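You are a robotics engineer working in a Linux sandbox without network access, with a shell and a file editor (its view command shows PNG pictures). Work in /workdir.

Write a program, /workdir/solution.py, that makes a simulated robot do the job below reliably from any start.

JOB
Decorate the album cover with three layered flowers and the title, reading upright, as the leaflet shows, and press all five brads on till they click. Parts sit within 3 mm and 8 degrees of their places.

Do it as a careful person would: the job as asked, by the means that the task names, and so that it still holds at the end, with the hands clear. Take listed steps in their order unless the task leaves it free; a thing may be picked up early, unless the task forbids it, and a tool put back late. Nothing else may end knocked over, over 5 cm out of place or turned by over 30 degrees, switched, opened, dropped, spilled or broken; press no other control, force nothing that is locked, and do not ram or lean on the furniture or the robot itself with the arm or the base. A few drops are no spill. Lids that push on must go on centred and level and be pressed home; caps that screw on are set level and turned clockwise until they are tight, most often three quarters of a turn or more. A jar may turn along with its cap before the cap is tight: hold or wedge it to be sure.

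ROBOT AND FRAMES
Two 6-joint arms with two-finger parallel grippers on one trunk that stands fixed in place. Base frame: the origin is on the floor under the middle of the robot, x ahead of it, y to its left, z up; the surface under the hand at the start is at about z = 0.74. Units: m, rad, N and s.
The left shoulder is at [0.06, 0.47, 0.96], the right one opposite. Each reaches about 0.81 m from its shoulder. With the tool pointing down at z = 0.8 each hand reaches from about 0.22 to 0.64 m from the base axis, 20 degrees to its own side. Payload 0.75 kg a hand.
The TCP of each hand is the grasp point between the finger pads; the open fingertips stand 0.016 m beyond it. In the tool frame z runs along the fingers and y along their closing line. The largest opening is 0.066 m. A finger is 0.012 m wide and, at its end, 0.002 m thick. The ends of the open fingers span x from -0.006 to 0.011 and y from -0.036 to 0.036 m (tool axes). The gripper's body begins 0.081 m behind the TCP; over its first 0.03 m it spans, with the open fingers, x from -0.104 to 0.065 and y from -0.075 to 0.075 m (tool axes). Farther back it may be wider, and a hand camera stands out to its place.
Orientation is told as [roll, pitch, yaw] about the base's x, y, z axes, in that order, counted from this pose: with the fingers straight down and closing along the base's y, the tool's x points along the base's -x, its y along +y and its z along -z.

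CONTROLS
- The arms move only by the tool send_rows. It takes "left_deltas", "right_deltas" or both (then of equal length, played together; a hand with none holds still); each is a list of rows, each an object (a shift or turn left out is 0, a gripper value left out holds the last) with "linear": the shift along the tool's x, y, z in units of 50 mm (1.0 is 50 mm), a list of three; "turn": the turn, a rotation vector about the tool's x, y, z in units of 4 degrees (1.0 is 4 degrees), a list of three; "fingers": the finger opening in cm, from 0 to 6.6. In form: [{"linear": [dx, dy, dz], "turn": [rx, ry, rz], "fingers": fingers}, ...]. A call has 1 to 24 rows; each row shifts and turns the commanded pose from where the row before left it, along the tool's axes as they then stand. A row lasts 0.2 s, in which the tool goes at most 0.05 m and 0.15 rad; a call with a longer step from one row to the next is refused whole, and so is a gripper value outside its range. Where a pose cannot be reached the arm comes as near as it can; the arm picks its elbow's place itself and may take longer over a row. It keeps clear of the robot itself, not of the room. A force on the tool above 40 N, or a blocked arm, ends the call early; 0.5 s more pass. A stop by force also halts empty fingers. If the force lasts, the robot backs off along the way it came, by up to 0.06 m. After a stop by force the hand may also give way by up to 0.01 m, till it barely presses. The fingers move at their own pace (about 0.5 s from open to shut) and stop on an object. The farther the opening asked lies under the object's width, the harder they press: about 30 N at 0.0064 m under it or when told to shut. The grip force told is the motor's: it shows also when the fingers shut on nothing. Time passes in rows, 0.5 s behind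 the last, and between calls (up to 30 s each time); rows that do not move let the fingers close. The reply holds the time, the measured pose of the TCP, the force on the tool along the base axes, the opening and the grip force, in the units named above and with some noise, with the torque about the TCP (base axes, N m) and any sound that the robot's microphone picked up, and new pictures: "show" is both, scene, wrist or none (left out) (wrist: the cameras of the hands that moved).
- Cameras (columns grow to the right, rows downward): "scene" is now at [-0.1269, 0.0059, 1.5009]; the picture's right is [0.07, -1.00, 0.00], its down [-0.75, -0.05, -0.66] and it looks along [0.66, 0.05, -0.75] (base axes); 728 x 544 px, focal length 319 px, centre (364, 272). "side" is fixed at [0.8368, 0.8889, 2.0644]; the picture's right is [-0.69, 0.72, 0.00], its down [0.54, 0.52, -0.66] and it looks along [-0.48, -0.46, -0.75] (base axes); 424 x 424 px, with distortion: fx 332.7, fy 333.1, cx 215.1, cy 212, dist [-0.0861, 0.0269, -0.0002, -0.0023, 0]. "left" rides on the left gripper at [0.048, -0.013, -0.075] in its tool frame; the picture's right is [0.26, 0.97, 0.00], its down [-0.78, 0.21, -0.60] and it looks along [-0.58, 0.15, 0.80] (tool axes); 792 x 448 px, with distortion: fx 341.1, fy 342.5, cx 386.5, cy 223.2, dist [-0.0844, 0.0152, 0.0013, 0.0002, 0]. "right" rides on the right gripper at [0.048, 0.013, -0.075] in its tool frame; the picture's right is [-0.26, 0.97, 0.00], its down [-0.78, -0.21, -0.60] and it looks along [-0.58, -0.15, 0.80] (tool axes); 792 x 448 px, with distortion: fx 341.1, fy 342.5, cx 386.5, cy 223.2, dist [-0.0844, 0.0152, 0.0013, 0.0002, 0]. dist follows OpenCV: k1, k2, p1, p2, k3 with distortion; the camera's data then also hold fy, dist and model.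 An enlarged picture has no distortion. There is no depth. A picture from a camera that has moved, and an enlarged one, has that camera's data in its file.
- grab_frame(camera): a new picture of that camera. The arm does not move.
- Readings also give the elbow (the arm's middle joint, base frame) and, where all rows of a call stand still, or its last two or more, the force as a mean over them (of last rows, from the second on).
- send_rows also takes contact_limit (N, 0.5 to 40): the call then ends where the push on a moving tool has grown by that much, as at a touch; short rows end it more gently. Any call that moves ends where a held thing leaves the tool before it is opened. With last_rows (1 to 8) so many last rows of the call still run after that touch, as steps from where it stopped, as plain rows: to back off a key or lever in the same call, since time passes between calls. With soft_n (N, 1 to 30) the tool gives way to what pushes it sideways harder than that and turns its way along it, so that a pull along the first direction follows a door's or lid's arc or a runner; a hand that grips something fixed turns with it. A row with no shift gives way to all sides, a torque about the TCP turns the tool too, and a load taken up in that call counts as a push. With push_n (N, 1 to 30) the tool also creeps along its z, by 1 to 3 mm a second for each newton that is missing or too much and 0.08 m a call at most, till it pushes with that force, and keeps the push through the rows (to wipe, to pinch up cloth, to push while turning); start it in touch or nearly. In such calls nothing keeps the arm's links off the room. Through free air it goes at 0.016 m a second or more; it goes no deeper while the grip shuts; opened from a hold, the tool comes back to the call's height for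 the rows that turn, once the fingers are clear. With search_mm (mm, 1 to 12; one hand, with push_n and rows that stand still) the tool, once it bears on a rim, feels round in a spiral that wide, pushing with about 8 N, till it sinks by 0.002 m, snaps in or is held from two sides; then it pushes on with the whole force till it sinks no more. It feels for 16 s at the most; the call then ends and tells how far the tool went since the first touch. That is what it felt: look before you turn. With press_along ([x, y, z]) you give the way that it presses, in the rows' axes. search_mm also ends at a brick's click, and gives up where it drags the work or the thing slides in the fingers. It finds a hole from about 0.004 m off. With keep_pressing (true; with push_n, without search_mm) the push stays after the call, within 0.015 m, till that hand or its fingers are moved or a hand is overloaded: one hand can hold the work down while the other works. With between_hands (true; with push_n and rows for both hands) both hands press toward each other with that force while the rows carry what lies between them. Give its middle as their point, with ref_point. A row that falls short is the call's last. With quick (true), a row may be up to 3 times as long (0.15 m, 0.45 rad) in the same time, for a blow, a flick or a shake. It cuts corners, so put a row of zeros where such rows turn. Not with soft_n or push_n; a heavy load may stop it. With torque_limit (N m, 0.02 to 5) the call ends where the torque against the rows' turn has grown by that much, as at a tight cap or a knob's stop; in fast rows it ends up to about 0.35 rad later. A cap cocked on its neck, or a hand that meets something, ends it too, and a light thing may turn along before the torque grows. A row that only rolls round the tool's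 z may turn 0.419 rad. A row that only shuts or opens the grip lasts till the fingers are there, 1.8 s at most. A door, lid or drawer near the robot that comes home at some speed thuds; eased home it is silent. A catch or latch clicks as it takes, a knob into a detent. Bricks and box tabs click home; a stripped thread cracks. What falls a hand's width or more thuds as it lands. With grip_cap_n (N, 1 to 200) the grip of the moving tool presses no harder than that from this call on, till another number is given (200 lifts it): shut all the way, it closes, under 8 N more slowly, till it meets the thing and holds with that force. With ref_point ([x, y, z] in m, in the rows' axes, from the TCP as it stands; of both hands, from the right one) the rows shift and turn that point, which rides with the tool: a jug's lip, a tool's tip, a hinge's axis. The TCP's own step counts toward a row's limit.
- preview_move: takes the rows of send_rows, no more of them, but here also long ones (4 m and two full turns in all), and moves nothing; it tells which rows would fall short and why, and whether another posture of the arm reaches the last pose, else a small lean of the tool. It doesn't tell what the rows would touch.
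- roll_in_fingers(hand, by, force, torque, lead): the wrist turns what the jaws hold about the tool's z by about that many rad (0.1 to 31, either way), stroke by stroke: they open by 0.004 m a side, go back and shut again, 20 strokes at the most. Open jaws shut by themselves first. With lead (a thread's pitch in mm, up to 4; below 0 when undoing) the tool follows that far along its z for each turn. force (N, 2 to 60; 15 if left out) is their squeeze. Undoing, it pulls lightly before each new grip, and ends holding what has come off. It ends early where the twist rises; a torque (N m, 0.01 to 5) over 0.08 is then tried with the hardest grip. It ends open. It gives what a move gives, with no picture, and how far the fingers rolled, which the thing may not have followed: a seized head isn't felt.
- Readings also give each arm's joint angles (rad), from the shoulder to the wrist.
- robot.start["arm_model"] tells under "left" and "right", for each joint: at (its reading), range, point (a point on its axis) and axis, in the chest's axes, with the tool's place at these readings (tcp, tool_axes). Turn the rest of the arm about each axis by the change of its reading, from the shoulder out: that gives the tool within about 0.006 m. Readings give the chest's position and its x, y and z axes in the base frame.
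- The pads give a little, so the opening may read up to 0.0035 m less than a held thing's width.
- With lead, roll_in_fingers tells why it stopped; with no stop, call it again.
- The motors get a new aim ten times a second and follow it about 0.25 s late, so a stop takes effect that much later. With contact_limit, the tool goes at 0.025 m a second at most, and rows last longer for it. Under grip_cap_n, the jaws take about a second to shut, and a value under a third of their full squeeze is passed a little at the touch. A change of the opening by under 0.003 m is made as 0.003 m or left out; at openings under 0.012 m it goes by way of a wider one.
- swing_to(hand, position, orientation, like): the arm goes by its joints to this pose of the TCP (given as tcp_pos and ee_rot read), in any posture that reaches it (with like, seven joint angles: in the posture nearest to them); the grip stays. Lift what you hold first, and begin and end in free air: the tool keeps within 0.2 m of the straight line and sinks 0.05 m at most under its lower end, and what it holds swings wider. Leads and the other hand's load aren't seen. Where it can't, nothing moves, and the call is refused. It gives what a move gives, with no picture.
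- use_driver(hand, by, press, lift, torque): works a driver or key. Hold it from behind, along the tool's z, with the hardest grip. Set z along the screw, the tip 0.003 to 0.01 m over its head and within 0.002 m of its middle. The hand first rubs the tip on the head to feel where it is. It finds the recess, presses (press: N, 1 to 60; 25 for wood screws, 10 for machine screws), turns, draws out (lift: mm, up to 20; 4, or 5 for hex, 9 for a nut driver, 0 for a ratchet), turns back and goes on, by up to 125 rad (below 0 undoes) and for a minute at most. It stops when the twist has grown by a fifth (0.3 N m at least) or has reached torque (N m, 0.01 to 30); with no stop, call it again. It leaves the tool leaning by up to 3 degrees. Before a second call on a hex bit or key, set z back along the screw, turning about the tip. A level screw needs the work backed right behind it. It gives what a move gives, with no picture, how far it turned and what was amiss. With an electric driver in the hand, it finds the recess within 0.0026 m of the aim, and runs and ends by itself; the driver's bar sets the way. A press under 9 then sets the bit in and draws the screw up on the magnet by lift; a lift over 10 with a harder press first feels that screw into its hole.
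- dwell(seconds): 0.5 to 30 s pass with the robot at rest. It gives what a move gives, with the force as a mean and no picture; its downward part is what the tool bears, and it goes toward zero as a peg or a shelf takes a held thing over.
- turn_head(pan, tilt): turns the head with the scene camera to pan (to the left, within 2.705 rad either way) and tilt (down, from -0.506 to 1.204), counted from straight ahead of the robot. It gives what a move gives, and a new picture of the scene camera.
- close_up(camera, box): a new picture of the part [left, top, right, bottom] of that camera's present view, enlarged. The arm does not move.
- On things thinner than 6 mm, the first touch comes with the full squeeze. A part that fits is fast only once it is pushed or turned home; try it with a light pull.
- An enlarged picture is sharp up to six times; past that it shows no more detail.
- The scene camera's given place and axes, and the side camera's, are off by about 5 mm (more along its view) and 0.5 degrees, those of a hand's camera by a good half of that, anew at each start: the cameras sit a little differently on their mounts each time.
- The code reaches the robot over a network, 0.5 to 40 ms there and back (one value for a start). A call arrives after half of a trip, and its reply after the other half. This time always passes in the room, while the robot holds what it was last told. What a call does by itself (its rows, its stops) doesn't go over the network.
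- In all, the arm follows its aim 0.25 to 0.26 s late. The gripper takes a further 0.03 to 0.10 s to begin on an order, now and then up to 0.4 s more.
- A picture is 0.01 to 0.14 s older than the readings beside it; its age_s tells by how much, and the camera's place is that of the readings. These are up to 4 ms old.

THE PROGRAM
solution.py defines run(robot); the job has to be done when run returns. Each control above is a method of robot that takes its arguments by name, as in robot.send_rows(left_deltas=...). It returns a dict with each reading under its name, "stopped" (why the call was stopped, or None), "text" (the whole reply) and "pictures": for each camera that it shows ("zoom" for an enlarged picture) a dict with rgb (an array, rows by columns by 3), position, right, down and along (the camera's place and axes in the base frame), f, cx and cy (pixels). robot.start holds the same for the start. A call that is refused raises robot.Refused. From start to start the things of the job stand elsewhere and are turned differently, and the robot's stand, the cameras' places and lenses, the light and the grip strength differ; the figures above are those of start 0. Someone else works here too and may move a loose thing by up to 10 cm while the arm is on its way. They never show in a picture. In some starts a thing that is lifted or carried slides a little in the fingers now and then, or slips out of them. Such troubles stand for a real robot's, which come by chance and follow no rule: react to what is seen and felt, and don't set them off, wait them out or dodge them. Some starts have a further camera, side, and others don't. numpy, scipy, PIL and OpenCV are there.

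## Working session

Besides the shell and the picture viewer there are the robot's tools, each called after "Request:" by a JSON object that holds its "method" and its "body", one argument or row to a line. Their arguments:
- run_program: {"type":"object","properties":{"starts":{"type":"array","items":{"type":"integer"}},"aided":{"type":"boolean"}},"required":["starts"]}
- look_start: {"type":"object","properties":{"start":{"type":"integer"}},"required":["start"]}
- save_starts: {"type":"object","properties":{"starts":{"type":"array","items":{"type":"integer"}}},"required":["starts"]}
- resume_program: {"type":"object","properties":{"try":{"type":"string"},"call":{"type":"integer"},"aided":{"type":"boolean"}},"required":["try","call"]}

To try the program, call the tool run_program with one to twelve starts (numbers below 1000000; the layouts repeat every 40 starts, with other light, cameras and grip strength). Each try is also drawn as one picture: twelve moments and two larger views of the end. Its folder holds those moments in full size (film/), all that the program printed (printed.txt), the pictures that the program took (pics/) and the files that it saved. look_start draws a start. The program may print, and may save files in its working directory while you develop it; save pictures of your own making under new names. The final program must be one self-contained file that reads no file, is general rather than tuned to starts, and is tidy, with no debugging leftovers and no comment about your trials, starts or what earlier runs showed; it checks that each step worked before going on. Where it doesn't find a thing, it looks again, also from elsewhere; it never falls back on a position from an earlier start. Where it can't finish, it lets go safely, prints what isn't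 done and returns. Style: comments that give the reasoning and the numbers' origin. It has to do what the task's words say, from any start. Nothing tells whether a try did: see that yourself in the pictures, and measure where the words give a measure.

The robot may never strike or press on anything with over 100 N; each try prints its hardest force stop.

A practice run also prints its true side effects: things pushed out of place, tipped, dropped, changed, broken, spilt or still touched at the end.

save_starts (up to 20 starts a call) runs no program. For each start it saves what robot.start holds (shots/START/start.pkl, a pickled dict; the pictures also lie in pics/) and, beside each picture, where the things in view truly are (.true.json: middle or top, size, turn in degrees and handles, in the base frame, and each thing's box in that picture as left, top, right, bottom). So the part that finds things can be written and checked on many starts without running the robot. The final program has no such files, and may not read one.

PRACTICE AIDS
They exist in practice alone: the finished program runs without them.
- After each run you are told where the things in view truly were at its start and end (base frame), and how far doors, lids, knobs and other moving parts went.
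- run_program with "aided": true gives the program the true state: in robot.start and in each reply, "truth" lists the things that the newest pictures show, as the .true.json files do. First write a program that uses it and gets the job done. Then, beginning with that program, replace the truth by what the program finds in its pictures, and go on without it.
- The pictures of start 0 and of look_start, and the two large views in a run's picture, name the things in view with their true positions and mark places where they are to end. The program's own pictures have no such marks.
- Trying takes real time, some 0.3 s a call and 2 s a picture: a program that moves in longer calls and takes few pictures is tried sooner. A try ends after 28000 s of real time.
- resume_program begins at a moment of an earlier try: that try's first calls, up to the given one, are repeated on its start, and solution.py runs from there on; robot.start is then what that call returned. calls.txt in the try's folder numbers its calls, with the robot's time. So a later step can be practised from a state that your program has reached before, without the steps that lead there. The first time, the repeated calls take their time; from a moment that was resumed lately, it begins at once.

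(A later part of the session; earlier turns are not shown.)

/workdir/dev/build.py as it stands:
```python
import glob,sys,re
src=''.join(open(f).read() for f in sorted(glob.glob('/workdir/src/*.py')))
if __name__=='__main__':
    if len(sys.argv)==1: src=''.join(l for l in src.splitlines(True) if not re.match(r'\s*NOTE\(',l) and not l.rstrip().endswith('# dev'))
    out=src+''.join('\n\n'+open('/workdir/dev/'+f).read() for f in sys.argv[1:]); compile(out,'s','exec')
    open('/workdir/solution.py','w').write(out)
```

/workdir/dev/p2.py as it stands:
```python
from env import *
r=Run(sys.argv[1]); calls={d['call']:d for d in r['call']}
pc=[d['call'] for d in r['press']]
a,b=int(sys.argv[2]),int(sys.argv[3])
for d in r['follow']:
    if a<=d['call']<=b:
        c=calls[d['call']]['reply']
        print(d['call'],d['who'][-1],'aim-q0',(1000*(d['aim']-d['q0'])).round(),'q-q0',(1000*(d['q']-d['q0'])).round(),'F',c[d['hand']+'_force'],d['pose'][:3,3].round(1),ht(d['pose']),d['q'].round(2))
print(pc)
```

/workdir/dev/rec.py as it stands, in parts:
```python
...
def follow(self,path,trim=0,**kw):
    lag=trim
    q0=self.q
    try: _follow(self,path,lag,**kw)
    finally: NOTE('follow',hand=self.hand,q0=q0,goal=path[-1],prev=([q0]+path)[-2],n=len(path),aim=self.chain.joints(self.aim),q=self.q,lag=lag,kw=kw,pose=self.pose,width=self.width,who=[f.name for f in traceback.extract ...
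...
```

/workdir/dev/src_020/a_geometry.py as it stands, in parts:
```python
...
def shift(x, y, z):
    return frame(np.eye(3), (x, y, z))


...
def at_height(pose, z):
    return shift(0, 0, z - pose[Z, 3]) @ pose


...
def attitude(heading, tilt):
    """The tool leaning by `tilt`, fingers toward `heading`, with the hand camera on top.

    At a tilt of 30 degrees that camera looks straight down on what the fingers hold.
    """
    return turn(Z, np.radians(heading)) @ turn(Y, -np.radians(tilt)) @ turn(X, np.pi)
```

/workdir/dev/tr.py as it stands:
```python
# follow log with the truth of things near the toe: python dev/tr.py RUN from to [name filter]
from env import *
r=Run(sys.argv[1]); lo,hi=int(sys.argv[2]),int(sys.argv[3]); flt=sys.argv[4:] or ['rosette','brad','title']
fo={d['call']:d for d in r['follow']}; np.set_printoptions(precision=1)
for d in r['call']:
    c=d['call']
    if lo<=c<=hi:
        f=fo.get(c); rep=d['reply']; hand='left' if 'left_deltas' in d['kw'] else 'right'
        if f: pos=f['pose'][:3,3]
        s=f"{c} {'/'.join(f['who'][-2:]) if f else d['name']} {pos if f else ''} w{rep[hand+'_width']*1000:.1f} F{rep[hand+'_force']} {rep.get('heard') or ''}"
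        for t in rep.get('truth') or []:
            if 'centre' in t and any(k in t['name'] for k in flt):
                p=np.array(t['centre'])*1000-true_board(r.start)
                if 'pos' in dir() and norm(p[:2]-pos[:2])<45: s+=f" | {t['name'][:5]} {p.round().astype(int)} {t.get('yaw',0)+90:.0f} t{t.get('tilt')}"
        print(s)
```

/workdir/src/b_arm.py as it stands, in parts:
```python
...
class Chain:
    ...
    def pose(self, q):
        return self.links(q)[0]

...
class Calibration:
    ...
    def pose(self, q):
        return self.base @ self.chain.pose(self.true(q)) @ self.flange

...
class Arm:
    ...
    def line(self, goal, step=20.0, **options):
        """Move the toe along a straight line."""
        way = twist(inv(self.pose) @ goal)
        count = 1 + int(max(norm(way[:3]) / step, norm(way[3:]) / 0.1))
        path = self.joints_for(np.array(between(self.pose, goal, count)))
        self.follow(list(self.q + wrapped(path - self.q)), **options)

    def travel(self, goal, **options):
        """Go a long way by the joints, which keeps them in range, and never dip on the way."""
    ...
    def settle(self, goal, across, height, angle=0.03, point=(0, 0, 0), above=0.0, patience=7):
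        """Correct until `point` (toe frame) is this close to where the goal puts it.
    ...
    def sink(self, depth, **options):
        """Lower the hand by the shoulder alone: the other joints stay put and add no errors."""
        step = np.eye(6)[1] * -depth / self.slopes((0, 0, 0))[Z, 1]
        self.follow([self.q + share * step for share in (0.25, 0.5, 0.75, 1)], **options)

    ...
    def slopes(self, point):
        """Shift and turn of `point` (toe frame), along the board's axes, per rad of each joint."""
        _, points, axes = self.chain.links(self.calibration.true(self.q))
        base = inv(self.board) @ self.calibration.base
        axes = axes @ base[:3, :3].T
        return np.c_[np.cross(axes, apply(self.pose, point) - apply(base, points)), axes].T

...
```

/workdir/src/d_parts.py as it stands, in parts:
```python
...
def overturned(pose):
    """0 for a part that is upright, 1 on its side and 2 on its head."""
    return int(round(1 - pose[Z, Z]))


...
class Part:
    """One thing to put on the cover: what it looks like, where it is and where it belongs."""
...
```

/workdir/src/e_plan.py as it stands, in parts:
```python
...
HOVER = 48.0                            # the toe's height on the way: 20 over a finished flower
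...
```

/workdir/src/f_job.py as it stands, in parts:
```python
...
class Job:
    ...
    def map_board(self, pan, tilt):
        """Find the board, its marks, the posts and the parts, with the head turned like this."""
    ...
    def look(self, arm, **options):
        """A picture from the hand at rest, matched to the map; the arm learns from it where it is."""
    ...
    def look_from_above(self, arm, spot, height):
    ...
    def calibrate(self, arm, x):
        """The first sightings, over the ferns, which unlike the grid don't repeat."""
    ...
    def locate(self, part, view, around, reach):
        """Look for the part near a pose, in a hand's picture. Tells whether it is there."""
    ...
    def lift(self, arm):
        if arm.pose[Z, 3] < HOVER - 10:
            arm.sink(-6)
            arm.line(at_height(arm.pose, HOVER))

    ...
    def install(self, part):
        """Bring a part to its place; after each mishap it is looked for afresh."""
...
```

```bash
cd /workdir/dev; ./tlf 021_start101 630 716 | cut -c1-170 | grep -v MOVE| head -20; python p2.py 021_start101 722 726; python tr.py 021_start101 721 727 brad; python p2.py 021_start101 733 737; python tr.py 021_start101 733 738 brad; cat sl.py; python sl.py 21 21 | head -40
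```

```text
634 SURVEY
637 missing pic 145 pose[ 88.9 -277.6 5. -0. ] TRUE[ 95. -55. 22.] 4.0 t0
637 missing pic 145 pose[ 88.9 -207.6 5. -0. ] TRUE[ 95. -55. 22.] 4.0 t0
637 missing pic 145 pose[ 88.9 -137.6 5. -0. ] TRUE[ 95. -55. 22.] 4.0 t0
637 missing pic 145 pose[ 158.9 -277.6 5. -0. ] TRUE[180. -72. -13.] 151.0 t0
637 missing pic 145 pose[ 158.9 -207.6 5. -0. ] TRUE[180. -72. -13.] 151.0 t0
637 missing pic 145 pose[ 158.9 -137.6 5. -0. ] TRUE[180. -72. -13.] 151.0 t0
637 missing pic 145 pose[ 228.9 -277.6 5. -0. ] TRUE[180. -72. -13.] 151.0 t0
637 missing pic 145 pose[ 228.9 -207.6 5. -0. ] TRUE[180. -72. -13.] 151.0 t0
637 missing pic 145 pose[ 228.9 -137.6 5. -0. ] TRUE[180. -72. -13.] 151.0 t0
639 missing pic 146 pose[ 89. -409.5 5. -0. ] TRUE[180. -72. -13.] 151.0 t0
639 missing pic 146 pose[ 89. -339.5 5. -0. ] TRUE[180. -72. -13.] 151.0 t0
639 missing pic 146 pose[ 89. -269.5 5. -0. ] TRUE[ 95. -55. 22.] 4.0 t0
639 missing pic 146 pose[ 159. -409.5 5. -0. ] TRUE[180. -72. -13.] 151.0 t0
639 missing pic 146 pose[ 159. -339.5 5. -0. ] TRUE[180. -72. -13.] 151.0 t0
639 missing pic 146 pose[ 159. -269.5 5. -0. ] TRUE[180. -72. -13.] 151.0 t0
639 missing pic 146 pose[ 229. -409.5 5. -0. ] TRUE[180. -72. -13.] 151.0 t0
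639 missing pic 146 pose[ 229. -339.5 5. -0. ] TRUE[180. -72. -13.] 151.0 t0
639 missing pic 146 pose[ 229. -269.5 5. -0. ] TRUE[180. -72. -13.] 151.0 t0
641 missing pic 147 pose[ 86.3 -151.3 5. -0. ] TRUE[ 95. -55. 22.] 4.0 t0
722 settle aim-q0 [ -0. -30. -16. -18.  12.  13.] q-q0 [ 0.  1. -5. -6.  8.  4.] F [-6.3, -3.9, 0.1] [191.5 -81.2  -3. ] (39, 36) [0.53 1.14 0.77 0.13 0.64 2.88]
723 sink aim-q0 [  0.   7. -16.  -1.   4.  -0.] q-q0 [-0.  8. -7. 10.  5. -8.] F [-0.3, -1.5, 3.6] [190.5 -80.4  -6.1] (39, 36) [0.53 1.15 0.76 0.14 0.64 2.87]
724 sweep aim-q0 [-39.   1. -16.  -1.   5.  -0.] q-q0 [-34.  12.  -9.   6.   5.  -4.] F [-5.7, -3.3, 1.1] [ 201.5 -101.   -11.6] (37, 36) [0.49 1.16 0.75 0.14 0.65 2.87]
725 sink aim-q0 [  0. -64. -16.  -1.   5.  -0.] q-q0 [ -0. -12.  -7.   2.   1.   2.] F [11.7, 5.1, -2.2] [205.3 -99.   -0.4] (37, 37) [0.49 1.15 0.75 0.15 0.65 2.87]
726 line aim-q0 [   0. -140.  -25.  -17.   90.   22.] q-q0 [  1. -94.   8.  -9.  80.  15.] F [-1.6, -0.7, -2.4] [204.9 -97.9  52.4] (37, 37) [0.49 1.06 0.75 0.14 0.73 2.89]
[369, 411, 513, 622]
721 touch/settle [191.7 -80.8  -3.1] w0.0 F[-0.5, -1.9, -0.6]  | coppe [191 -84 -13] 150 t0
722 touch/settle [191.5 -81.2  -3. ] w0.0 F[-6.3, -3.9, 0.1]  | coppe [191 -84 -13] 150 t0
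723 touch/sink [190.5 -80.4  -6.1] w0.0 F[-0.3, -1.5, 3.6]  | coppe [191 -84 -13] 150 t1
724 slide/sweep [ 201.5 -101.   -11.6] w0.0 F[-5.7, -3.3, 1.1]  | coppe [193 -88 -13] 149 t0
725 lift/sink [205.3 -99.   -0.4] w0.0 F[11.7, 5.1, -2.2]  | coppe [193 -88 -13] 149 t0
726 lift/line [204.9 -97.9  52.4] w0.0 F[-1.6, -0.7, -2.4]  | coppe [193 -88 -13] 149 t0
727 send_rows  w65.5 F[4.5, 1.9, -2.7]  | coppe [193 -88 -13] 149 t0
733 settle aim-q0 [  3. -30.  12.  -9. -12.  14.] q-q0 [ 1.  1.  1. -5.  2. 13.] F [6.5, 3.1, -0.5] [194.  -85.   -2.9] (40, 36) [0.51 1.15 0.76 0.19 0.65 2.82]
734 sink aim-q0 [  0.   7. -16.  -1.   5.   0.] q-q0 [ 0.  7. -5.  3. -0.  1.] F [-4.8, -3.2, 4.3] [193.7 -84.6  -5.7] (40, 36) [0.51 1.16 0.75 0.2  0.65 2.82]
735 sweep aim-q0 [-39.   1. -16.  -1.   5.   0.] q-q0 [-35.  11.  -4.  14.   0. -10.] F [3.3, 1.6, 1.5] [ 204.3 -105.3  -11.8] (38, 36) [0.47 1.17 0.75 0.21 0.65 2.81]
736 sink aim-q0 [  0. -64. -16.  -1.   5.   0.] q-q0 [ -0. -15.   2.   8.  -1.  -5.] F [7.9, 3.2, -3.3] [ 206.6 -103.2   -1.5] (38, 37) [0.47 1.15 0.75 0.22 0.65 2.8 ]
737 line aim-q0 [  -0. -143.  -23.  -25.   90.   31.] q-q0 [   0. -100.   10.  -11.   82.   22.] F [1.9, 0.2, -2.8] [ 206.3 -101.5   55.1] (38, 37) [0.47 1.05 0.76 0.21 0.73 2.82]
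[369, 411, 513, 622]
733 touch/settle [194.  -85.   -2.9] w0.0 F[6.5, 3.1, -0.5]  | coppe [193 -88 -13] 149 t0
734 touch/sink [193.7 -84.6  -5.7] w0.0 F[-4.8, -3.2, 4.3]  | coppe [193 -87 -13] 149 t0
735 slide/sweep [ 204.3 -105.3  -11.8] w0.0 F[3.3, 1.6, 1.5]  | coppe [194 -88 -13] 149 t0
736 lift/sink [ 206.6 -103.2   -1.5] w0.0 F[7.9, 3.2, -3.3]  | coppe [194 -88 -13] 149 t0
737 lift/line [ 206.3 -101.5   55.1] w0.0 F[1.9, 0.2, -2.8]  | coppe [194 -88 -13] 149 t0
738 send_rows  w66.0 F[7.5, 2.9, -1.8]  | coppe [194 -88 -13] 149 t0
# slides: python dev/sl.py a b
from env import *
np.set_printoptions(precision=1)
for r in runs(*map(int,sys.argv[1:3])):
    calls={d['call']:d for d in r['call']}; fo={d['call']:d for d in r['follow']}
    def tr(c,p):
        e=min([e for e in calls[c]['reply'].get('truth') or [] if 'centre' in e],key=lambda e:norm(np.array(e['centre'])*1000-true_board(r.start)-p),default=None)
        return f"{np.array(e['centre'])*1000-true_board(r.start)} t{e.get('tilt')}" if e else ''
    for d in r['follow']:
        if d['who'][-2:]==['slide','line']:
            p=fo[d['call']-1]['pose'][:3,3]
            print(r.start,d['call'],'q2 %.2f'%d['q'][2],p,tr(d['call']-1,p),'->',d['pose'][:3,3],tr(d['call']+1,p),calls[d['call']]['reply'][d['hand']+'_force'])
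```

```bash
cd /workdir/dev; sed -i "s/d\['who'\]\[-2:\]==\['slide','line'\]/d['who'][-2] == 'slide' and d['who'][-1] in ('line','sweep')/; s/'q2 %.2f'%d\['q'\]\[2\]/ht(d['pose']),'roll %.1f'%np.degrees(d['pose'][2,1])/" sl.py; python sl.py 18 21 | head -60
```

```text
101 617 (40, 32) roll -0.4 [181.3 -69.4  -6.4] [180. -72. -13.] t0 -> [188.8 -89.4 -14.6] [182. -74. -13.] t0 [-9.9, -4.1, 4.7]
101 630 (40, 32) roll -0.0 [182.2 -72.2  -6.4] [182. -74. -13.] t0 -> [190.3 -93.2 -15.8] [189. -83. -11.] t90 [-8.9, -4.3, 3.6]
101 641 (41, 34) roll -0.4 [189.2 -81.4  -2.7] [189. -83. -11.] t90 -> [ 196.7 -104.4  -15.9] [189. -82. -11.] t90 [-10.3, -5.1, 2.7]
101 651 (41, 35) roll -0.2 [189.8 -80.6  -2.5] [189. -82. -11.] t90 -> [ 185.8 -101.6  -10.8] [189. -81. -11.] t90 [13.5, 8.9, -3.4]
101 662 (38, 35) roll -0.1 [188.3 -78.   -3.2] [189. -81. -11.] t90 -> [196.7 -99.3 -16.2] [189. -83. -13.] t180 [-10.8, -5.4, 2.5]
101 674 (40, 36) roll 0.0 [189.7 -82.2  -7.8] [189. -83. -13.] t179 -> [ 188.3 -108.    -9.8] [186. -95. -13.] t180 [7.6, 4.5, -2.6]
101 689 (41, 32) roll -0.1 [186.4 -93.3  -6.2] [186. -95. -13.] t178 -> [ 193.1 -114.   -16.5] [184. -95. -13.] t180 [-10.2, -3.2, 3.4]
101 699 (40, 32) roll -0.1 [183.9 -92.9  -5.8] [184. -95. -13.] t179 -> [ 191.3 -113.8  -16.4] [173. -84. -11.] t90 [-11.1, -3.9, 3.9]
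101 709 (39, 36) roll -0.3 [172.6 -82.5  -2.8] [173. -84. -11.] t91 -> [180.1 -98.5  -7.5] [177. -93. -13.] t180 [-9.1, -2.7, 4.8]
101 724 (5, 32) roll 0.1 [177.2 -91.9  -7.5] [177. -93. -13.] t179 -> [ 184.  -108.4  -12.5] [177. -93. -13.] t180 [-10.2, -3.2, 5.0]
101 735 (10, 32) roll -0.2 [176.8 -91.8  -6.4] [177. -93. -13.] t180 -> [ 184.6 -108.5  -11.6] [176. -92. -13.] t180 [-2.2, 2.5, 7.3]
101 747 (20, 29) roll 0.3 [176.1 -91.2  -5.9] [176. -92. -13.] t180 -> [ 185.9 -113.7  -13.8] [ 179. -103.  -11.] t90 [-6.1, -3.1, 1.5]
101 760 (20, 32) roll 0.6 [ 179.2 -102.1   -3. ] [ 179. -102.  -11.] t90 -> [ 194.6 -117.3  -13.3] [179. -91. -13.] t180 [-9.8, -5.7, 2.2]
108 583 (0, 24) roll -0.3 [ 173.1 -228.9   -6.5] [ 173. -230.  -13.] t0 -> [ 192.9 -237.    -6.8] [ 190. -238.  -13.] t0 [-9.3, -3.1, 6.7]
50 534 (0, 27) roll -0.2 [178.2 -52.2  -7.6] [179. -55. -13.] t0 -> [188.8 -72.8  -7.6] [188. -68. -13.] t0 [4.0, 4.3, 0.7]
73 514 (1, 15) roll -0.4 [ 173.3 -127.7   -7.2] [ 173. -129.  -13.] t0 -> [ 192.8 -135.6   -7.2] [ 190. -135.  -13.] t0 [-9.3, -4.2, 5.6]
75 492 (40, 32) roll -0.5 [182.4 -99.5  -6. ] [ 181. -101.  -13.] t0 -> [ 190.3 -120.7  -15.8] [ 182. -103.  -13.] t0 [-7.6, -1.9, 4.7]
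75 503 (40, 32) roll -0.2 [ 182.2 -101.1   -6.3] [ 182. -103.  -13.] t0 -> [ 191.3 -122.3  -16.4] [ 188. -113.  -11.] t90 [-6.1, -1.1, 2.9]
75 512 (40, 35) roll -0.3 [ 189.  -110.7   -3.5] [ 188. -113.  -11.] t90 -> [ 197.1 -135.1  -16.2] [ 189. -116.  -13.] t180 [-6.0, -2.5, 3.3]
75 521 (40, 33) roll -0.1 [ 190.1 -113.1   -8.2] [ 189. -114.  -12.] t171 -> [ 202.1 -136.5   -6.3] [ 190. -119.  -13.] t180 [-2.5, -1.8, 1.4]
78 509 (25, 32) roll -0.2 [182.5 -67.8  -6.9] [183. -71. -13.] t0 -> [189.5 -89.7 -15.2] [183. -71. -13.] t0 [11.3, 7.3, -2.2]
78 521 (46, 36) roll -0.1 [182.9 -68.2  -5.8] [183. -71. -13.] t0 -> [192.3 -83.3  -6. ] [192. -85. -13.] t0 [-11.6, -2.5, 7.0]
78 534 (25, 36) roll -0.3 [193.6 -81.5  -6.2] [192. -84. -13.] t0 -> [ 189.4 -101.7   -6.5] [ 189. -102.  -13.] t0 [7.8, 7.5, 0.9]
78 543 (20, 36) roll -0.0 [190.8 -98.8  -5.8] [ 189. -102.  -13.] t0 -> [ 186.6 -119.4   -6. ] [ 186. -120.  -13.] t0 [7.6, 6.1, 1.1]
78 552 (21, 33) roll -0.4 [ 185.4 -117.4   -5.6] [ 186. -120.  -13.] t0 -> [ 194.6 -131.1   -5.8] [ 195. -132.  -13.] t0 [-8.1, -1.1, 7.5]
101 650 (38, 33) roll 0.1 [180.5 -69.2  -6. ] [180. -72. -13.] t0 -> [193.6 -89.8  -8.5] [182. -74. -13.] t0 [-2.6, -1.1, 1.9]
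101 660 (38, 36) roll -0.1 [181.9 -71.5  -6. ] [182. -74. -13.] t0 -> [193.1 -93.1 -13.7] [183. -76. -13.] t0 [-9.6, -3.7, 3.4]
101 669 (38, 36) roll -0.3 [183.1 -72.9  -5.8] [183. -76. -13.] t0 -> [195.2 -94.1 -13.3] [185. -78. -13.] t0 [3.9, 3.4, 1.7]
101 681 (43, 36) roll -0.0 [185.9 -75.3  -6.2] [185. -78. -13.] t0 -> [198.1 -97.1 -11.5] [186. -79. -13.] t0 [3.9, 0.7, 0.1]
101 692 (43, 37) roll -0.2 [187.2 -76.7  -5.8] [186. -79. -13.] t0 -> [199.5 -97.9  -9. ] [188. -81. -13.] t0 [0.7, 0.6, 1.2]
101 701 (38, 37) roll -0.3 [188.2 -78.4  -5.6] [188. -81. -13.] t0 -> [200.5 -99.1  -9. ] [189. -83. -13.] t0 [2.3, 1.0, 1.1]
101 713 (38, 37) roll -0.2 [190.5 -79.7  -6.1] [189. -83. -13.] t0 -> [ 202.5 -100.4  -12.6] [191. -84. -13.] t0 [3.8, 1.9, 1.1]
101 724 (37, 36) roll 0.8 [190.5 -80.4  -6.1] [191. -84. -13.] t1 -> [ 201.5 -101.   -11.6] [193. -88. -13.] t0 [-5.7, -3.3, 1.1]
101 735 (38, 36) roll -0.8 [193.7 -84.6  -5.7] [193. -87. -13.] t0 -> [ 204.3 -105.3  -11.8] [194. -88. -13.] t0 [3.3, 1.6, 1.5]
101 746 (38, 37) roll -0.6 [193.7 -84.6  -5.9] [194. -88. -13.] t0 -> [ 205.4 -105.2   -8.1] [197. -92. -13.] t0 [-2.5, -1.1, 0.9]
101 758 (38, 37) roll -0.3 [197.2 -88.6  -6.2] [197. -91. -13.] t0 -> [ 207.7 -110.1  -10.3] [198. -93. -13.] t0 [-4.8, -2.1, 1.1]
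101 769 (38, 38) roll -0.2 [198.3 -90.2  -6.1] [198. -93. -13.] t0 -> [ 209.3 -111.    -8.6] [196. -91. -13.] t0 [-1.4, 0.0, 1.6]
101 781 (37, 36) roll 0.4 [196.4 -86.4  -6.2] [196. -90. -13.] t0 -> [ 207.8 -107.7   -7.9] [197. -92. -13.] t0 [-0.3, -0.9, 1.8]
101 793 (37, 38) roll -0.2 [198.1 -90.2  -5.7] [198. -92. -13.] t0 -> [ 209.5 -110.8   -8. ] [199. -94. -13.] t0 [2.7, 2.0, 0.2]
68 601 (3, 24) roll -0.1 [ 173.4 -228.6   -6.6] [ 173. -230.  -13.] t0 -> [ 182.8 -253.   -11.4] [ 175. -233.  -13.] t0 [-5.8, -3.2, 1.1]
68 611 (8, 22) roll -0.8 [ 175.4 -231.3   -6.9] [ 175. -233.  -13.] t0 -> [ 183.4 -247.6   -7.1] [ 182. -248.  -13.] t0 [2.8, 4.6, 6.5]
73 473 (-1, 19) roll -0.7 [ 173.1 -127.    -7.1] [ 173. -129.  -13.] t0 -> [ 185.7 -144.7   -7.1] [ 184. -144.  -13.] t0 [-8.0, -2.7, 4.9]
78 527 (23, 33) roll -0.4 [183.7 -67.7  -6.9] [183. -71. -13.] t0 -> [196.1 -84.   -6.6] [195. -85. -13.] t0 [-1.7, -0.5, 4.0]
78 536 (24, 36) roll 0.3 [196.8 -79.7  -6.6] [196. -84. -13.] t0 -> [208.1 -94.   -6.4] [204. -93. -13.] t0 [-3.7, 0.5, 7.3]
```

```bash
cd /workdir/dev; cat > x5.py <<'EOF'

def trial(self,arm,part,h,t,opening,force,rows,sense):
    outward=arm.outward(part.pose[:2,3]); way=sense*np.r_[-outward[1],outward[0],0]/norm(outward)
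    toe=shift(*(part.pose[:3,3]+(0,0,5)-(2.5 if opening<5 else 0)*way))@attitude(h,t)
    arm.travel(at_height(toe,HOVER),fingers=40)
    self.locate(part,self.look(arm),part.pose,20); p0=part.pose
    toe=shift(*(part.pose[:3,3]+(0,0,5)-(2.5 if opening<5 else 0)*way))@attitude(h,t)
    arm.line(shift(0, 0, 7) @ toe, step=6, fingers=opening)
    arm.settle(toe, across=0.8, height=2.2, angle=0.05, above=3.5)
    arm.sink(arm.pose[Z, 3] - toe[Z, 3] + 4)
    t0=arm.pose
    down = -5 / arm.slopes((0, 0, 0))[Z, 1]
    arm.follow([arm.q + (w, down, 0, 0, 0, 0) for w in np.linspace(0, sense*11/norm(outward), rows)],-(force-4)*arm.slopes((0,0,0))[Z]/arm.STIFFNESS)
    t1=arm.pose; f=arm.reply['right_force']
    self.lift(arm); self.locate(part,self.look(arm,fingers=40),part.pose,20)
    print('trial',(h,t,opening,force,rows,sense),'start',(t0-p0)[:3,3].round(1),'toe',((t1-t0)[:3,3]@way).round(1),'dz',(t1-t0)[2,3].round(1),'brad',((part.pose-p0)[:3,3]@way).round(1),overturned(part.pose),f)

def work(self):
    self.map_board(0,0.9)
    arm=self.arms[1]
    self.calibrate(arm,-10)
    part=Part('brad x',self.parts[-1].shape,'copper',self.parts[-1].place,12)
    if self.board[0,3]<500:
        for q in ((181,-72,-13),(181,-101,-13)):
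            part.pose=shift(*q)
            if self.locate(part,self.look_from_above(arm,np.array(q[:2]),HOVER),part.pose,12): break
        for c in [(40,36,0,4,5,-1),(20,36,0,4,5,-1),(40,36,0,9,5,-1),(40,36,0,4,20,-1),(40,36,12,4,5,-1),(40,36,0,4,5,1),(40,36,7,4,5,-1),(40,36,0,2,5,1),(40,31,0,4,5,-1),(30,36,12,4,5,1),(55,36,0,4,5,-1)]:
            try: trial(self,arm,part,*c)
            except Trouble as e: print(e); self.lift(arm)
        for p in self.parts[13:]: self.install(p)
        return
    self.calibrate(self.arms[0],-10)
    for part in self.parts[10:13]:
        self.install(part)
Job.work=work
EOF
sed -i 's/for p in self.parts\[13:\]: self.install(p)/self.arms=[arm]; [self.install(p) for p in self.parts[13:]]/' x5.py; cd ..; python dev/build.py x5.py rec.py
```

```text
(no output)
```

Request:
{"method": "run_program", "body": {
  "starts": [101,75,78,62,142],
  "aided": true
}}

```text
start 101: the program ran to its end; ended at 432 s after 280 calls; force stops 0; side effects: none; picture: runs/022_start101/film.png
truly, at the start (base frame, m): large paper rosette middle [0.545, 0.245, 0.772], turned -90.0 degrees; large paper rosette middle [0.365, 0.245, 0.772], turned -90.0 degrees; large paper rosette middle [0.455, 0.245, 0.772], turned -90.0 degrees; medium paper rosette middle [0.365, 0.155, 0.772], turned -90.0 degrees; medium paper rosette middle [0.455, 0.155, 0.772], turned -90.0 degrees; medium paper rosette middle [0.545, 0.155, 0.772], turned -90.0 degrees; small paper rosette middle [0.455, -0.27, 0.772], turned -90.0 degrees; small paper rosette middle [0.545, -0.27, 0.772], turned -90.0 degrees; small paper rosette middle [0.365, -0.27, 0.772], turned -90.0 degrees; title plate middle [0.35, -0.02, 0.77], turned -90.0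 degrees; copper brad middle [0.386, -0.146, 0.763], turned 154.0 degrees; copper brad middle [0.645, -0.092, 0.745], turned 61.0 degrees; copper brad middle [0.344, -0.347, 0.763], turned -1.0 degrees; copper brad middle [0.338, -0.121, 0.763], turned 106.0 degrees; copper brad middle [0.647, -0.295, 0.745], turned -112.0 degrees; cover project board middle [0.465, -0.02, 0.757], turned -90.0 degrees
truly, at the end (base frame, m): large paper rosette middle [0.545, 0.245, 0.772], turned -90.0 degrees; large paper rosette middle [0.365, 0.245, 0.772], turned -90.0 degrees; large paper rosette middle [0.455, 0.245, 0.772], turned -90.0 degrees; medium paper rosette middle [0.365, 0.155, 0.772], turned -90.0 degrees; medium paper rosette middle [0.455, 0.155, 0.772], turned -90.0 degrees; medium paper rosette middle [0.545, 0.155, 0.772], turned -90.0 degrees; small paper rosette middle [0.455, -0.27, 0.772], turned -90.0 degrees; small paper rosette middle [0.545, -0.27, 0.772], turned -90.0 degrees; small paper rosette middle [0.365, -0.27, 0.772], turned -90.0 degrees; title plate middle [0.35, -0.02, 0.77], turned -90.0 degrees; copper brad middle [0.456, -0.028, 0.77], turned 172.0 degrees; copper brad middle [0.688, -0.154, 0.745], turned 57.0 degrees; copper brad middle [0.344, -0.347, 0.763], turned -1.0 degrees; copper brad middle [0.338, -0.121, 0.763], turned 107.0 degrees; copper brad middle [0.647, -0.295, 0.745], turned -112.0 degrees; cover project board middle [0.465, -0.02, 0.757], turned -90.0 degrees
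trial (40, 36, 0, 4, 5, -1) start [-1.3  1.8  5.6] toe 7.8 dz -2.2 brad 0.0 0 [-8.6, -3.9, 4.3]
trial (20, 36, 0, 4, 5, -1) start [-1.3  2.8  5.7] toe 8.3 dz -2.7 brad 0.0 0 [-5.5, -4.3, 1.1]
trial (40, 36, 0, 9, 5, -1) start [-1.7  2.   5.7] toe 0.2 dz -0.3 brad 0.0 0 [-10.0, -1.9, 11.9]
trial (40, 36, 0, 4, 20, -1) start [0.  2.6 5.1] toe 7.6 dz -2.9 brad 0.0 0 [-3.5, -1.5, 1.5]
trial (40, 36, 12, 4, 5, -1) start [1.5 0.5 7.4] toe 12.5 dz -3.5 brad 0.0 0 [-0.5, -0.5, 1.7]
trial (40, 36, 0, 4, 5, 1) start [ 0.9 -1.6  4.5] toe 0.1 dz -0.2 brad 0.0 0 [-7.4, -8.7, 5.8]
trial (40, 36, 7, 4, 5, -1) start [ 1.4 -0.1  5.7] toe 8.6 dz -2.8 brad 0.0 0 [-8.6, -3.8, 3.6]
trial (40, 36, 0, 2, 5, 1) start [ 1.8 -2.5  3.9] toe 2.4 dz -0.4 brad 0.0 0 [4.1, -0.5, 3.7]
trial (40, 31, 0, 4, 5, -1) start [-0.7  3.3  5.1] toe 10.8 dz -4.1 brad 0.0 0 [-6.2, -4.0, 0.9]
trial (30, 36, 12, 4, 5, 1) start [2.4 1.6 5.1] toe 0.1 dz -0.3 brad 0.0 0 [3.1, -1.8, 2.5]
trial (55, 36, 0, 4, 5, -1) start [-1.6  2.   4.8] toe 10.1 dz -2.2 brad 0.0 0 [1.4, 0.2, 1.3]
Looking again: the brad 4 does not click.
Looking again: the brad 4 does not click.
Looking again: the brad 4 does not click.
Looking again: the brad 4 does not click.
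Looking again: the brad 4 does not click.
Looking again: the brad 4 does not click.
Looking again: the brad 4 does not click.
Looking again: the brad 4 does not click.
ine 1713, in install
    NOTE('trouble', text=str(trouble))
    ~~~~^^^^^^^^^^^^^^^^^^^^^^^^^^^^^^
  File "solution.py", line 1807, in NOTE
    if tag=='trouble' and sum(e['tag']=='trouble' and 'no longer' not in e['text'] for e in LOG)>=8 or Recorder.n>1000 and tag=='move': raise RuntimeError('dev limit')
                                                                                                                                        ^^^^^^^^^^^^^^^^^^^^^^^^^^^^^^^
RuntimeError: dev limit

real 872 cpu 86 {'swing_to': [2, 9], 'turn_head+pic': [1, 4], 'close_up+pic': [6, 8], 'send_rows': [224, 628], 'send_rows+pic': [47, 126]}

start 75: the program ran to its end; ended at 450 s after 315 calls; force stops 0; side effects: none; picture: runs/022_start75/film.png
truly, at the start (base frame, m): large paper rosette middle [0.545, 0.245, 0.772], turned -90.0 degrees; large paper rosette middle [0.365, 0.245, 0.772], turned -90.0 degrees; large paper rosette middle [0.455, 0.245, 0.772], turned -90.0 degrees; medium paper rosette middle [0.365, 0.155, 0.772], turned -90.0 degrees; medium paper rosette middle [0.455, 0.155, 0.772], turned -90.0 degrees; medium paper rosette middle [0.545, 0.155, 0.772], turned -90.0 degrees; small paper rosette middle [0.455, -0.27, 0.772], turned -90.0 degrees; small paper rosette middle [0.545, -0.27, 0.772], turned -90.0 degrees; small paper rosette middle [0.365, -0.27, 0.772], turned -90.0 degrees; title plate middle [0.35, -0.02, 0.77], turned -90.0 degrees; copper brad middle [0.318, -0.243, 0.763], turned 129.0 degrees; copper brad middle [0.646, -0.121, 0.745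], turned -132.0 degrees; copper brad middle [0.38, -0.235, 0.763], turned 0.0 degrees; copper brad middle [0.337, -0.168, 0.763], turned 149.0 degrees; copper brad middle [0.304, -0.131, 0.763], turned 129.0 degrees; cover project board middle [0.465, -0.02, 0.757], turned -90.0 degrees
truly, at the end (base frame, m): large paper rosette middle [0.545, 0.245, 0.772], turned -90.0 degrees; large paper rosette middle [0.365, 0.245, 0.772], turned -90.0 degrees; large paper rosette middle [0.455, 0.245, 0.772], turned -90.0 degrees; medium paper rosette middle [0.365, 0.155, 0.772], turned -90.0 degrees; medium paper rosette middle [0.455, 0.155, 0.772], turned -90.0 degrees; medium paper rosette middle [0.545, 0.155, 0.772], turned -90.0 degrees; small paper rosette middle [0.455, -0.27, 0.772], turned -90.0 degrees; small paper rosette middle [0.545, -0.27, 0.772], turned -90.0 degrees; small paper rosette middle [0.365, -0.27, 0.772], turned -90.0 degrees; title plate middle [0.35, -0.02, 0.77], turned -90.0 degrees; copper brad middle [0.318, -0.243, 0.763], turned 129.0 degrees; copper brad middle [0.65, -0.127, 0.745], turned -126.0 degrees; copper brad middle [0.38, -0.235, 0.763], turned 0.0 degrees; copper brad middle [0.337, -0.168, 0.763], turned 149.0 degrees; cover project board middle [0.465, -0.02, 0.757], turned -90.0 degrees; fern album cover middle [0.505, -0.019, 0.769], turned -90.0 degrees
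trial (40, 36, 0, 4, 5, -1) start [-0.5  3.1  6.1] toe 5.0 dz -0.0 brad 0.5 0 [-4.5, -0.6, 5.9]
trial (20, 36, 0, 4, 5, -1) start [-0.1  4.   6.2] toe 6.0 dz 0.2 brad 1.9 0 [-0.9, -0.9, 3.1]
trial (40, 36, 0, 9, 5, -1) start [-0.8  2.9  6. ] toe 1.2 dz -0.1 brad 0.0 0 [-6.9, -0.5, 11.2]
trial (40, 36, 0, 4, 20, -1) start [0.  3.2 6. ] toe 7.1 dz 0.4 brad 0.8 0 [-5.4, -1.2, 7.0]
trial (40, 36, 12, 4, 5, -1) start [ 0.7 -0.3  4.4] toe 9.0 dz 1.5 brad 5.1 0 [2.1, 4.0, 7.3]
trial (40, 36, 0, 4, 5, 1) start [ 2.8 -0.7  5.9] toe 12.2 dz -2.8 brad 0.9 0 [0.4, -0.1, 2.3]
trial (40, 36, 7, 4, 5, -1) start [2.8 0.8 6.1] toe 5.6 dz 0.1 brad 0.4 0 [-4.1, -0.4, 4.7]
trial (40, 36, 0, 2, 5, 1) start [ 3.5 -1.2  5.9] toe 12.1 dz -0.8 brad 1.6 0 [-2.7, -2.0, 1.6]
trial (40, 31, 0, 4, 5, -1) start [-0.4  2.1  6. ] toe 7.0 dz 0.3 brad 1.3 0 [-8.8, -3.1, 4.8]
trial (30, 36, 12, 4, 5, 1) start [ 1.8 -0.1  4.5] toe 1.1 dz -3.4 brad 0.5 0 [-4.0, -7.2, 3.4]
trial (55, 36, 0, 4, 5, -1) start [1.4 3.  6.3] toe 4.4 dz -0.1 brad 0.2 0 [-6.5, -1.3, 6.1]
Looking again: the brad 4 does not click.
Looking again: the brad 4 does not click.
Looking again: the brad 4 does not click.
Looking again: the brad 4 does not click.
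Looking again: the brad 4 does not click.
Looking again: the brad 4 does not click.
Looking again: the brad 4 does not click.
Looking again: the brad 4 does not click.
ine 1713, in install
    NOTE('trouble', text=str(trouble))
    ~~~~^^^^^^^^^^^^^^^^^^^^^^^^^^^^^^
  File "solution.py", line 1807, in NOTE
    if tag=='trouble' and sum(e['tag']=='trouble' and 'no longer' not in e['text'] for e in LOG)>=8 or Recorder.n>1000 and tag=='move': raise RuntimeError('dev limit')
                                                                                                                                        ^^^^^^^^^^^^^^^^^^^^^^^^^^^^^^^
RuntimeError: dev limit

real 910 cpu 84 {'swing_to': [2, 7], 'turn_head+pic': [1, 4], 'close_up+pic': [6, 8], 'send_rows': [256, 644], 'send_rows+pic': [50, 136]}

start 78: the program ran to its end; ended at 473 s after 340 calls; force stops 0; side effects: none; picture: runs/022_start78/film.png
truly, at the start (base frame, m): large paper rosette middle [0.545, 0.245, 0.772], turned -90.0 degrees; large paper rosette middle [0.365, 0.245, 0.772], turned -90.0 degrees; large paper rosette middle [0.455, 0.245, 0.772], turned -90.0 degrees; medium paper rosette middle [0.365, 0.155, 0.772], turned -90.0 degrees; medium paper rosette middle [0.455, 0.155, 0.772], turned -90.0 degrees; medium paper rosette middle [0.545, 0.155, 0.772], turned -90.0 degrees; small paper rosette middle [0.455, -0.27, 0.772], turned -90.0 degrees; small paper rosette middle [0.545, -0.27, 0.772], turned -90.0 degrees; small paper rosette middle [0.365, -0.27, 0.772], turned -90.0 degrees; title plate middle [0.35, -0.02, 0.77], turned -90.0 degrees; copper brad middle [0.308, -0.085, 0.763], turned -61.0 degrees; copper brad middle [0.355, -0.294, 0.763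], turned 85.0 degrees; copper brad middle [0.647, -0.092, 0.745], turned 4.0 degrees; copper brad middle [0.618, -0.308, 0.763], turned 125.0 degrees; copper brad middle [0.463, -0.237, 0.763], turned -42.0 degrees; cover project board middle [0.465, -0.02, 0.757], turned -90.0 degrees
truly, at the end (base frame, m): large paper rosette middle [0.545, 0.245, 0.772], turned -90.0 degrees; large paper rosette middle [0.365, 0.245, 0.772], turned -90.0 degrees; large paper rosette middle [0.455, 0.245, 0.772], turned -90.0 degrees; medium paper rosette middle [0.365, 0.155, 0.772], turned -90.0 degrees; medium paper rosette middle [0.455, 0.155, 0.772], turned -90.0 degrees; medium paper rosette middle [0.545, 0.155, 0.772], turned -90.0 degrees; small paper rosette middle [0.455, -0.27, 0.772], turned -90.0 degrees; small paper rosette middle [0.545, -0.27, 0.772], turned -90.0 degrees; small paper rosette middle [0.365, -0.27, 0.772], turned -90.0 degrees; title plate middle [0.35, -0.02, 0.77], turned -90.0 degrees; copper brad middle [0.308, -0.085, 0.763], turned -61.0 degrees; copper brad middle [0.355, -0.294, 0.763], turned 85.0 degrees; copper brad middle [0.455, -0.028, 0.77], turned 157.0 degrees; copper brad middle [0.463, -0.237, 0.763], turned -42.0 degrees; cover project board middle [0.465, -0.02, 0.757], turned -90.0 degrees; fern album cover middle [0.505, -0.02, 0.769], turned -90.0 degrees
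trial (40, 36, 0, 4, 5, -1) start [-1.3  1.8  6.4] toe 7.0 dz 0.1 brad 4.6 0 [0.0, 1.0, 3.0]
trial (20, 36, 0, 4, 5, -1) start [-0.7  2.6  6.5] toe 6.4 dz -0.2 brad 4.7 0 [4.0, 4.4, 5.6]
trial (40, 36, 0, 9, 5, -1) start [-0.7  1.3  6.2] toe 0.2 dz -0.3 brad 0.8 0 [0.2, 3.9, 9.8]
trial (40, 36, 0, 4, 20, -1) start [-0.4  2.6  6.3] toe 8.2 dz 0.3 brad 7.0 0 [-10.6, -4.3, 4.1]
trial (40, 36, 12, 4, 5, -1) start [-0.6 -0.7  6.2] toe 10.5 dz -2.4 brad 6.5 0 [-2.2, -0.8, 2.6]
trial (40, 36, 0, 4, 5, 1) start [ 0.7 -3.6  6.5] toe 8.1 dz 0.1 brad 7.6 0 [-0.7, -0.2, 0.6]
trial (40, 36, 7, 4, 5, -1) start [-1.2  1.2  6.2] toe 3.1 dz 0.0 brad 4.5 0 [-5.5, -0.7, 4.5]
trial (40, 36, 0, 2, 5, 1) start [ 1.2 -2.8  6.2] toe 11.9 dz 0.2 brad 5.5 0 [-9.2, -4.7, 2.9]
the right hand does not come to rest where it should
trial (30, 36, 12, 4, 5, 1) start [-1.7 -0.5  4.5] toe 9.6 dz -2.2 brad 8.1 0 [5.2, 2.0, 4.0]
the right hand does not come to rest where it should
Looking again: the brad 4 does not click.
Looking again: the brad 4 does not click.
Looking again: the brad 4 does not click.
Looking again: the brad 4 does not click.
Looking again: the brad 4 does not click.
Looking again: the brad 4 does not click.
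Looking again: the brad 4 does not click.
Looking again: the brad 4 does not click.
ine 1713, in install
    NOTE('trouble', text=str(trouble))
    ~~~~^^^^^^^^^^^^^^^^^^^^^^^^^^^^^^
  File "solution.py", line 1807, in NOTE
    if tag=='trouble' and sum(e['tag']=='trouble' and 'no longer' not in e['text'] for e in LOG)>=8 or Recorder.n>1000 and tag=='move': raise RuntimeError('dev limit')
                                                                                                                                        ^^^^^^^^^^^^^^^^^^^^^^^^^^^^^^^
RuntimeError: dev limit

real 968 cpu 73 {'swing_to': [2, 8], 'turn_head+pic': [1, 3], 'close_up+pic': [6, 7], 'send_rows': [286, 723], 'send_rows+pic': [45, 120]}

start 62: the program ran to its end; ended at 334 s after 204 calls; force stops 0; side effects: none; picture: runs/022_start62/film.png
truly, at the start (base frame, m): large paper rosette middle [0.645, 0.295, 0.772], turned -90.0 degrees; large paper rosette middle [0.465, 0.295, 0.772], turned -90.0 degrees; large paper rosette middle [0.555, 0.295, 0.772], turned -90.0 degrees; medium paper rosette middle [0.465, 0.205, 0.772], turned -90.0 degrees; medium paper rosette middle [0.555, 0.205, 0.772], turned -90.0 degrees; medium paper rosette middle [0.645, 0.205, 0.772], turned -90.0 degrees; small paper rosette middle [0.555, -0.22, 0.772], turned -90.0 degrees; small paper rosette middle [0.645, -0.22, 0.772], turned -90.0 degrees; small paper rosette middle [0.465, -0.22, 0.772], turned -90.0 degrees; title plate middle [0.45, 0.03, 0.77], turned -90.0 degrees; copper brad middle [0.483, -0.116, 0.763], turned 124.0 degrees; copper brad middle [0.681, -0.127, 0.763], turned 71.0 degrees; copper brad middle [0.551, -0.196, 0.763], turned -83.0 degrees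; copper brad middle [0.412, -0.206, 0.763], turned 66.0 degrees; copper brad middle [0.438, -0.045, 0.763], turned -44.0 degrees; cover project board middle [0.565, 0.03, 0.757], turned -90.0 degrees
truly, at the end (base frame, m): large paper rosette middle [0.645, 0.295, 0.772], turned -90.0 degrees; large paper rosette middle [0.465, 0.295, 0.772], turned -90.0 degrees; large paper rosette middle [0.555, 0.295, 0.772], turned -90.0 degrees; medium paper rosette middle [0.465, 0.205, 0.772], turned -90.0 degrees; medium paper rosette middle [0.555, 0.205, 0.772], turned -90.0 degrees; medium paper rosette middle [0.645, 0.205, 0.772], turned -90.0 degrees; small paper rosette middle [0.555, -0.22, 0.772], turned -90.0 degrees; small paper rosette middle [0.645, -0.22, 0.772], turned -90.0 degrees; small paper rosette middle [0.465, -0.22, 0.772], turned -90.0 degrees; title plate middle [0.45, 0.03, 0.77], turned -90.0 degrees; copper brad middle [0.483, -0.116, 0.763], turned 124.0 degrees; copper brad middle [0.681, -0.127, 0.763], turned 71.0 degrees; copper brad middle [0.551, -0.196, 0.763], turned -83.0 degrees; copper brad middle [0.679, -0.002, 0.766], turned 94.0 degrees; copper brad middle [0.655, 0.075, 0.78], turned -44.0 degrees; fern album cover middle [0.606, 0.03, 0.769], turned -90.0 degrees
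Looking again: the brad 2 does not click.
Looking again: the brad 2 does not click.
Looking again: the brad 2 does not click.
Looking again: the brad 2 does not click.
Looking again: the brad 2 does not click.
Looking again: the brad 2 does not click.
Looking again: the brad 2 does not click.
Looking again: the brad 2 does not click.
ine 1713, in install
    NOTE('trouble', text=str(trouble))
    ~~~~^^^^^^^^^^^^^^^^^^^^^^^^^^^^^^
  File "solution.py", line 1807, in NOTE
    if tag=='trouble' and sum(e['tag']=='trouble' and 'no longer' not in e['text'] for e in LOG)>=8 or Recorder.n>1000 and tag=='move': raise RuntimeError('dev limit')
                                                                                                                                        ^^^^^^^^^^^^^^^^^^^^^^^^^^^^^^^
RuntimeError: dev limit

real 717 cpu 72 {'swing_to': [4, 17], 'turn_head+pic': [1, 4], 'close_up+pic': [6, 7], 'send_rows': [159, 474], 'send_rows+pic': [34, 105]}

start 142: the program ran to its end; ended at 278 s after 171 calls; force stops 0; side effects: none; picture: runs/022_start142/film.png
truly, at the start (base frame, m): large paper rosette middle [0.645, 0.295, 0.772], turned -90.0 degrees; large paper rosette middle [0.465, 0.295, 0.772], turned -90.0 degrees; large paper rosette middle [0.555, 0.295, 0.772], turned -90.0 degrees; medium paper rosette middle [0.465, 0.205, 0.772], turned -90.0 degrees; medium paper rosette middle [0.555, 0.205, 0.772], turned -90.0 degrees; medium paper rosette middle [0.645, 0.205, 0.772], turned -90.0 degrees; small paper rosette middle [0.555, -0.22, 0.772], turned -90.0 degrees; small paper rosette middle [0.645, -0.22, 0.772], turned -90.0 degrees; small paper rosette middle [0.465, -0.22, 0.772], turned -90.0 degrees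; title plate middle [0.45, 0.03, 0.77], turned -90.0 degrees; copper brad middle [0.483, -0.116, 0.763], turned 124.0 degrees; copper brad middle [0.681, -0.127, 0.763], turned 71.0 degrees; copper brad middle [0.412, -0.206, 0.763], turned 66.0 degrees; copper brad middle [0.438, -0.045, 0.763], turned -45.0 degrees; cover project board middle [0.565, 0.03, 0.757], turned -90.0 degrees; fern album cover middle [0.605, 0.03, 0.769], turned -90.0 degrees
truly, at the end (base frame, m): large paper rosette middle [0.645, 0.295, 0.772], turned -90.0 degrees; large paper rosette middle [0.465, 0.295, 0.772], turned -90.0 degrees; large paper rosette middle [0.555, 0.295, 0.772], turned -90.0 degrees; medium paper rosette middle [0.465, 0.205, 0.772], turned -90.0 degrees; medium paper rosette middle [0.555, 0.205, 0.772], turned -90.0 degrees; medium paper rosette middle [0.645, 0.205, 0.772], turned -90.0 degrees; small paper rosette middle [0.555, -0.22, 0.772], turned -90.0 degrees; small paper rosette middle [0.645, -0.22, 0.772], turned -90.0 degrees; small paper rosette middle [0.465, -0.22, 0.772], turned -90.0 degrees; title plate middle [0.45, 0.03, 0.77], turned -90.0 degrees; copper brad middle [0.55, 0.089, 0.78], turned 154.0 degrees; copper brad middle [0.681, -0.127, 0.763], turned 71.0 degrees; copper brad middle [0.551, -0.196, 0.763], turned -83.0 degrees
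real 632 cpu 64 {'swing_to': [6, 23], 'turn_head+pic': [1, 3], 'close_up+pic': [12, 14], 'send_rows': [122, 388], 'send_rows+pic': [30, 101]}
```

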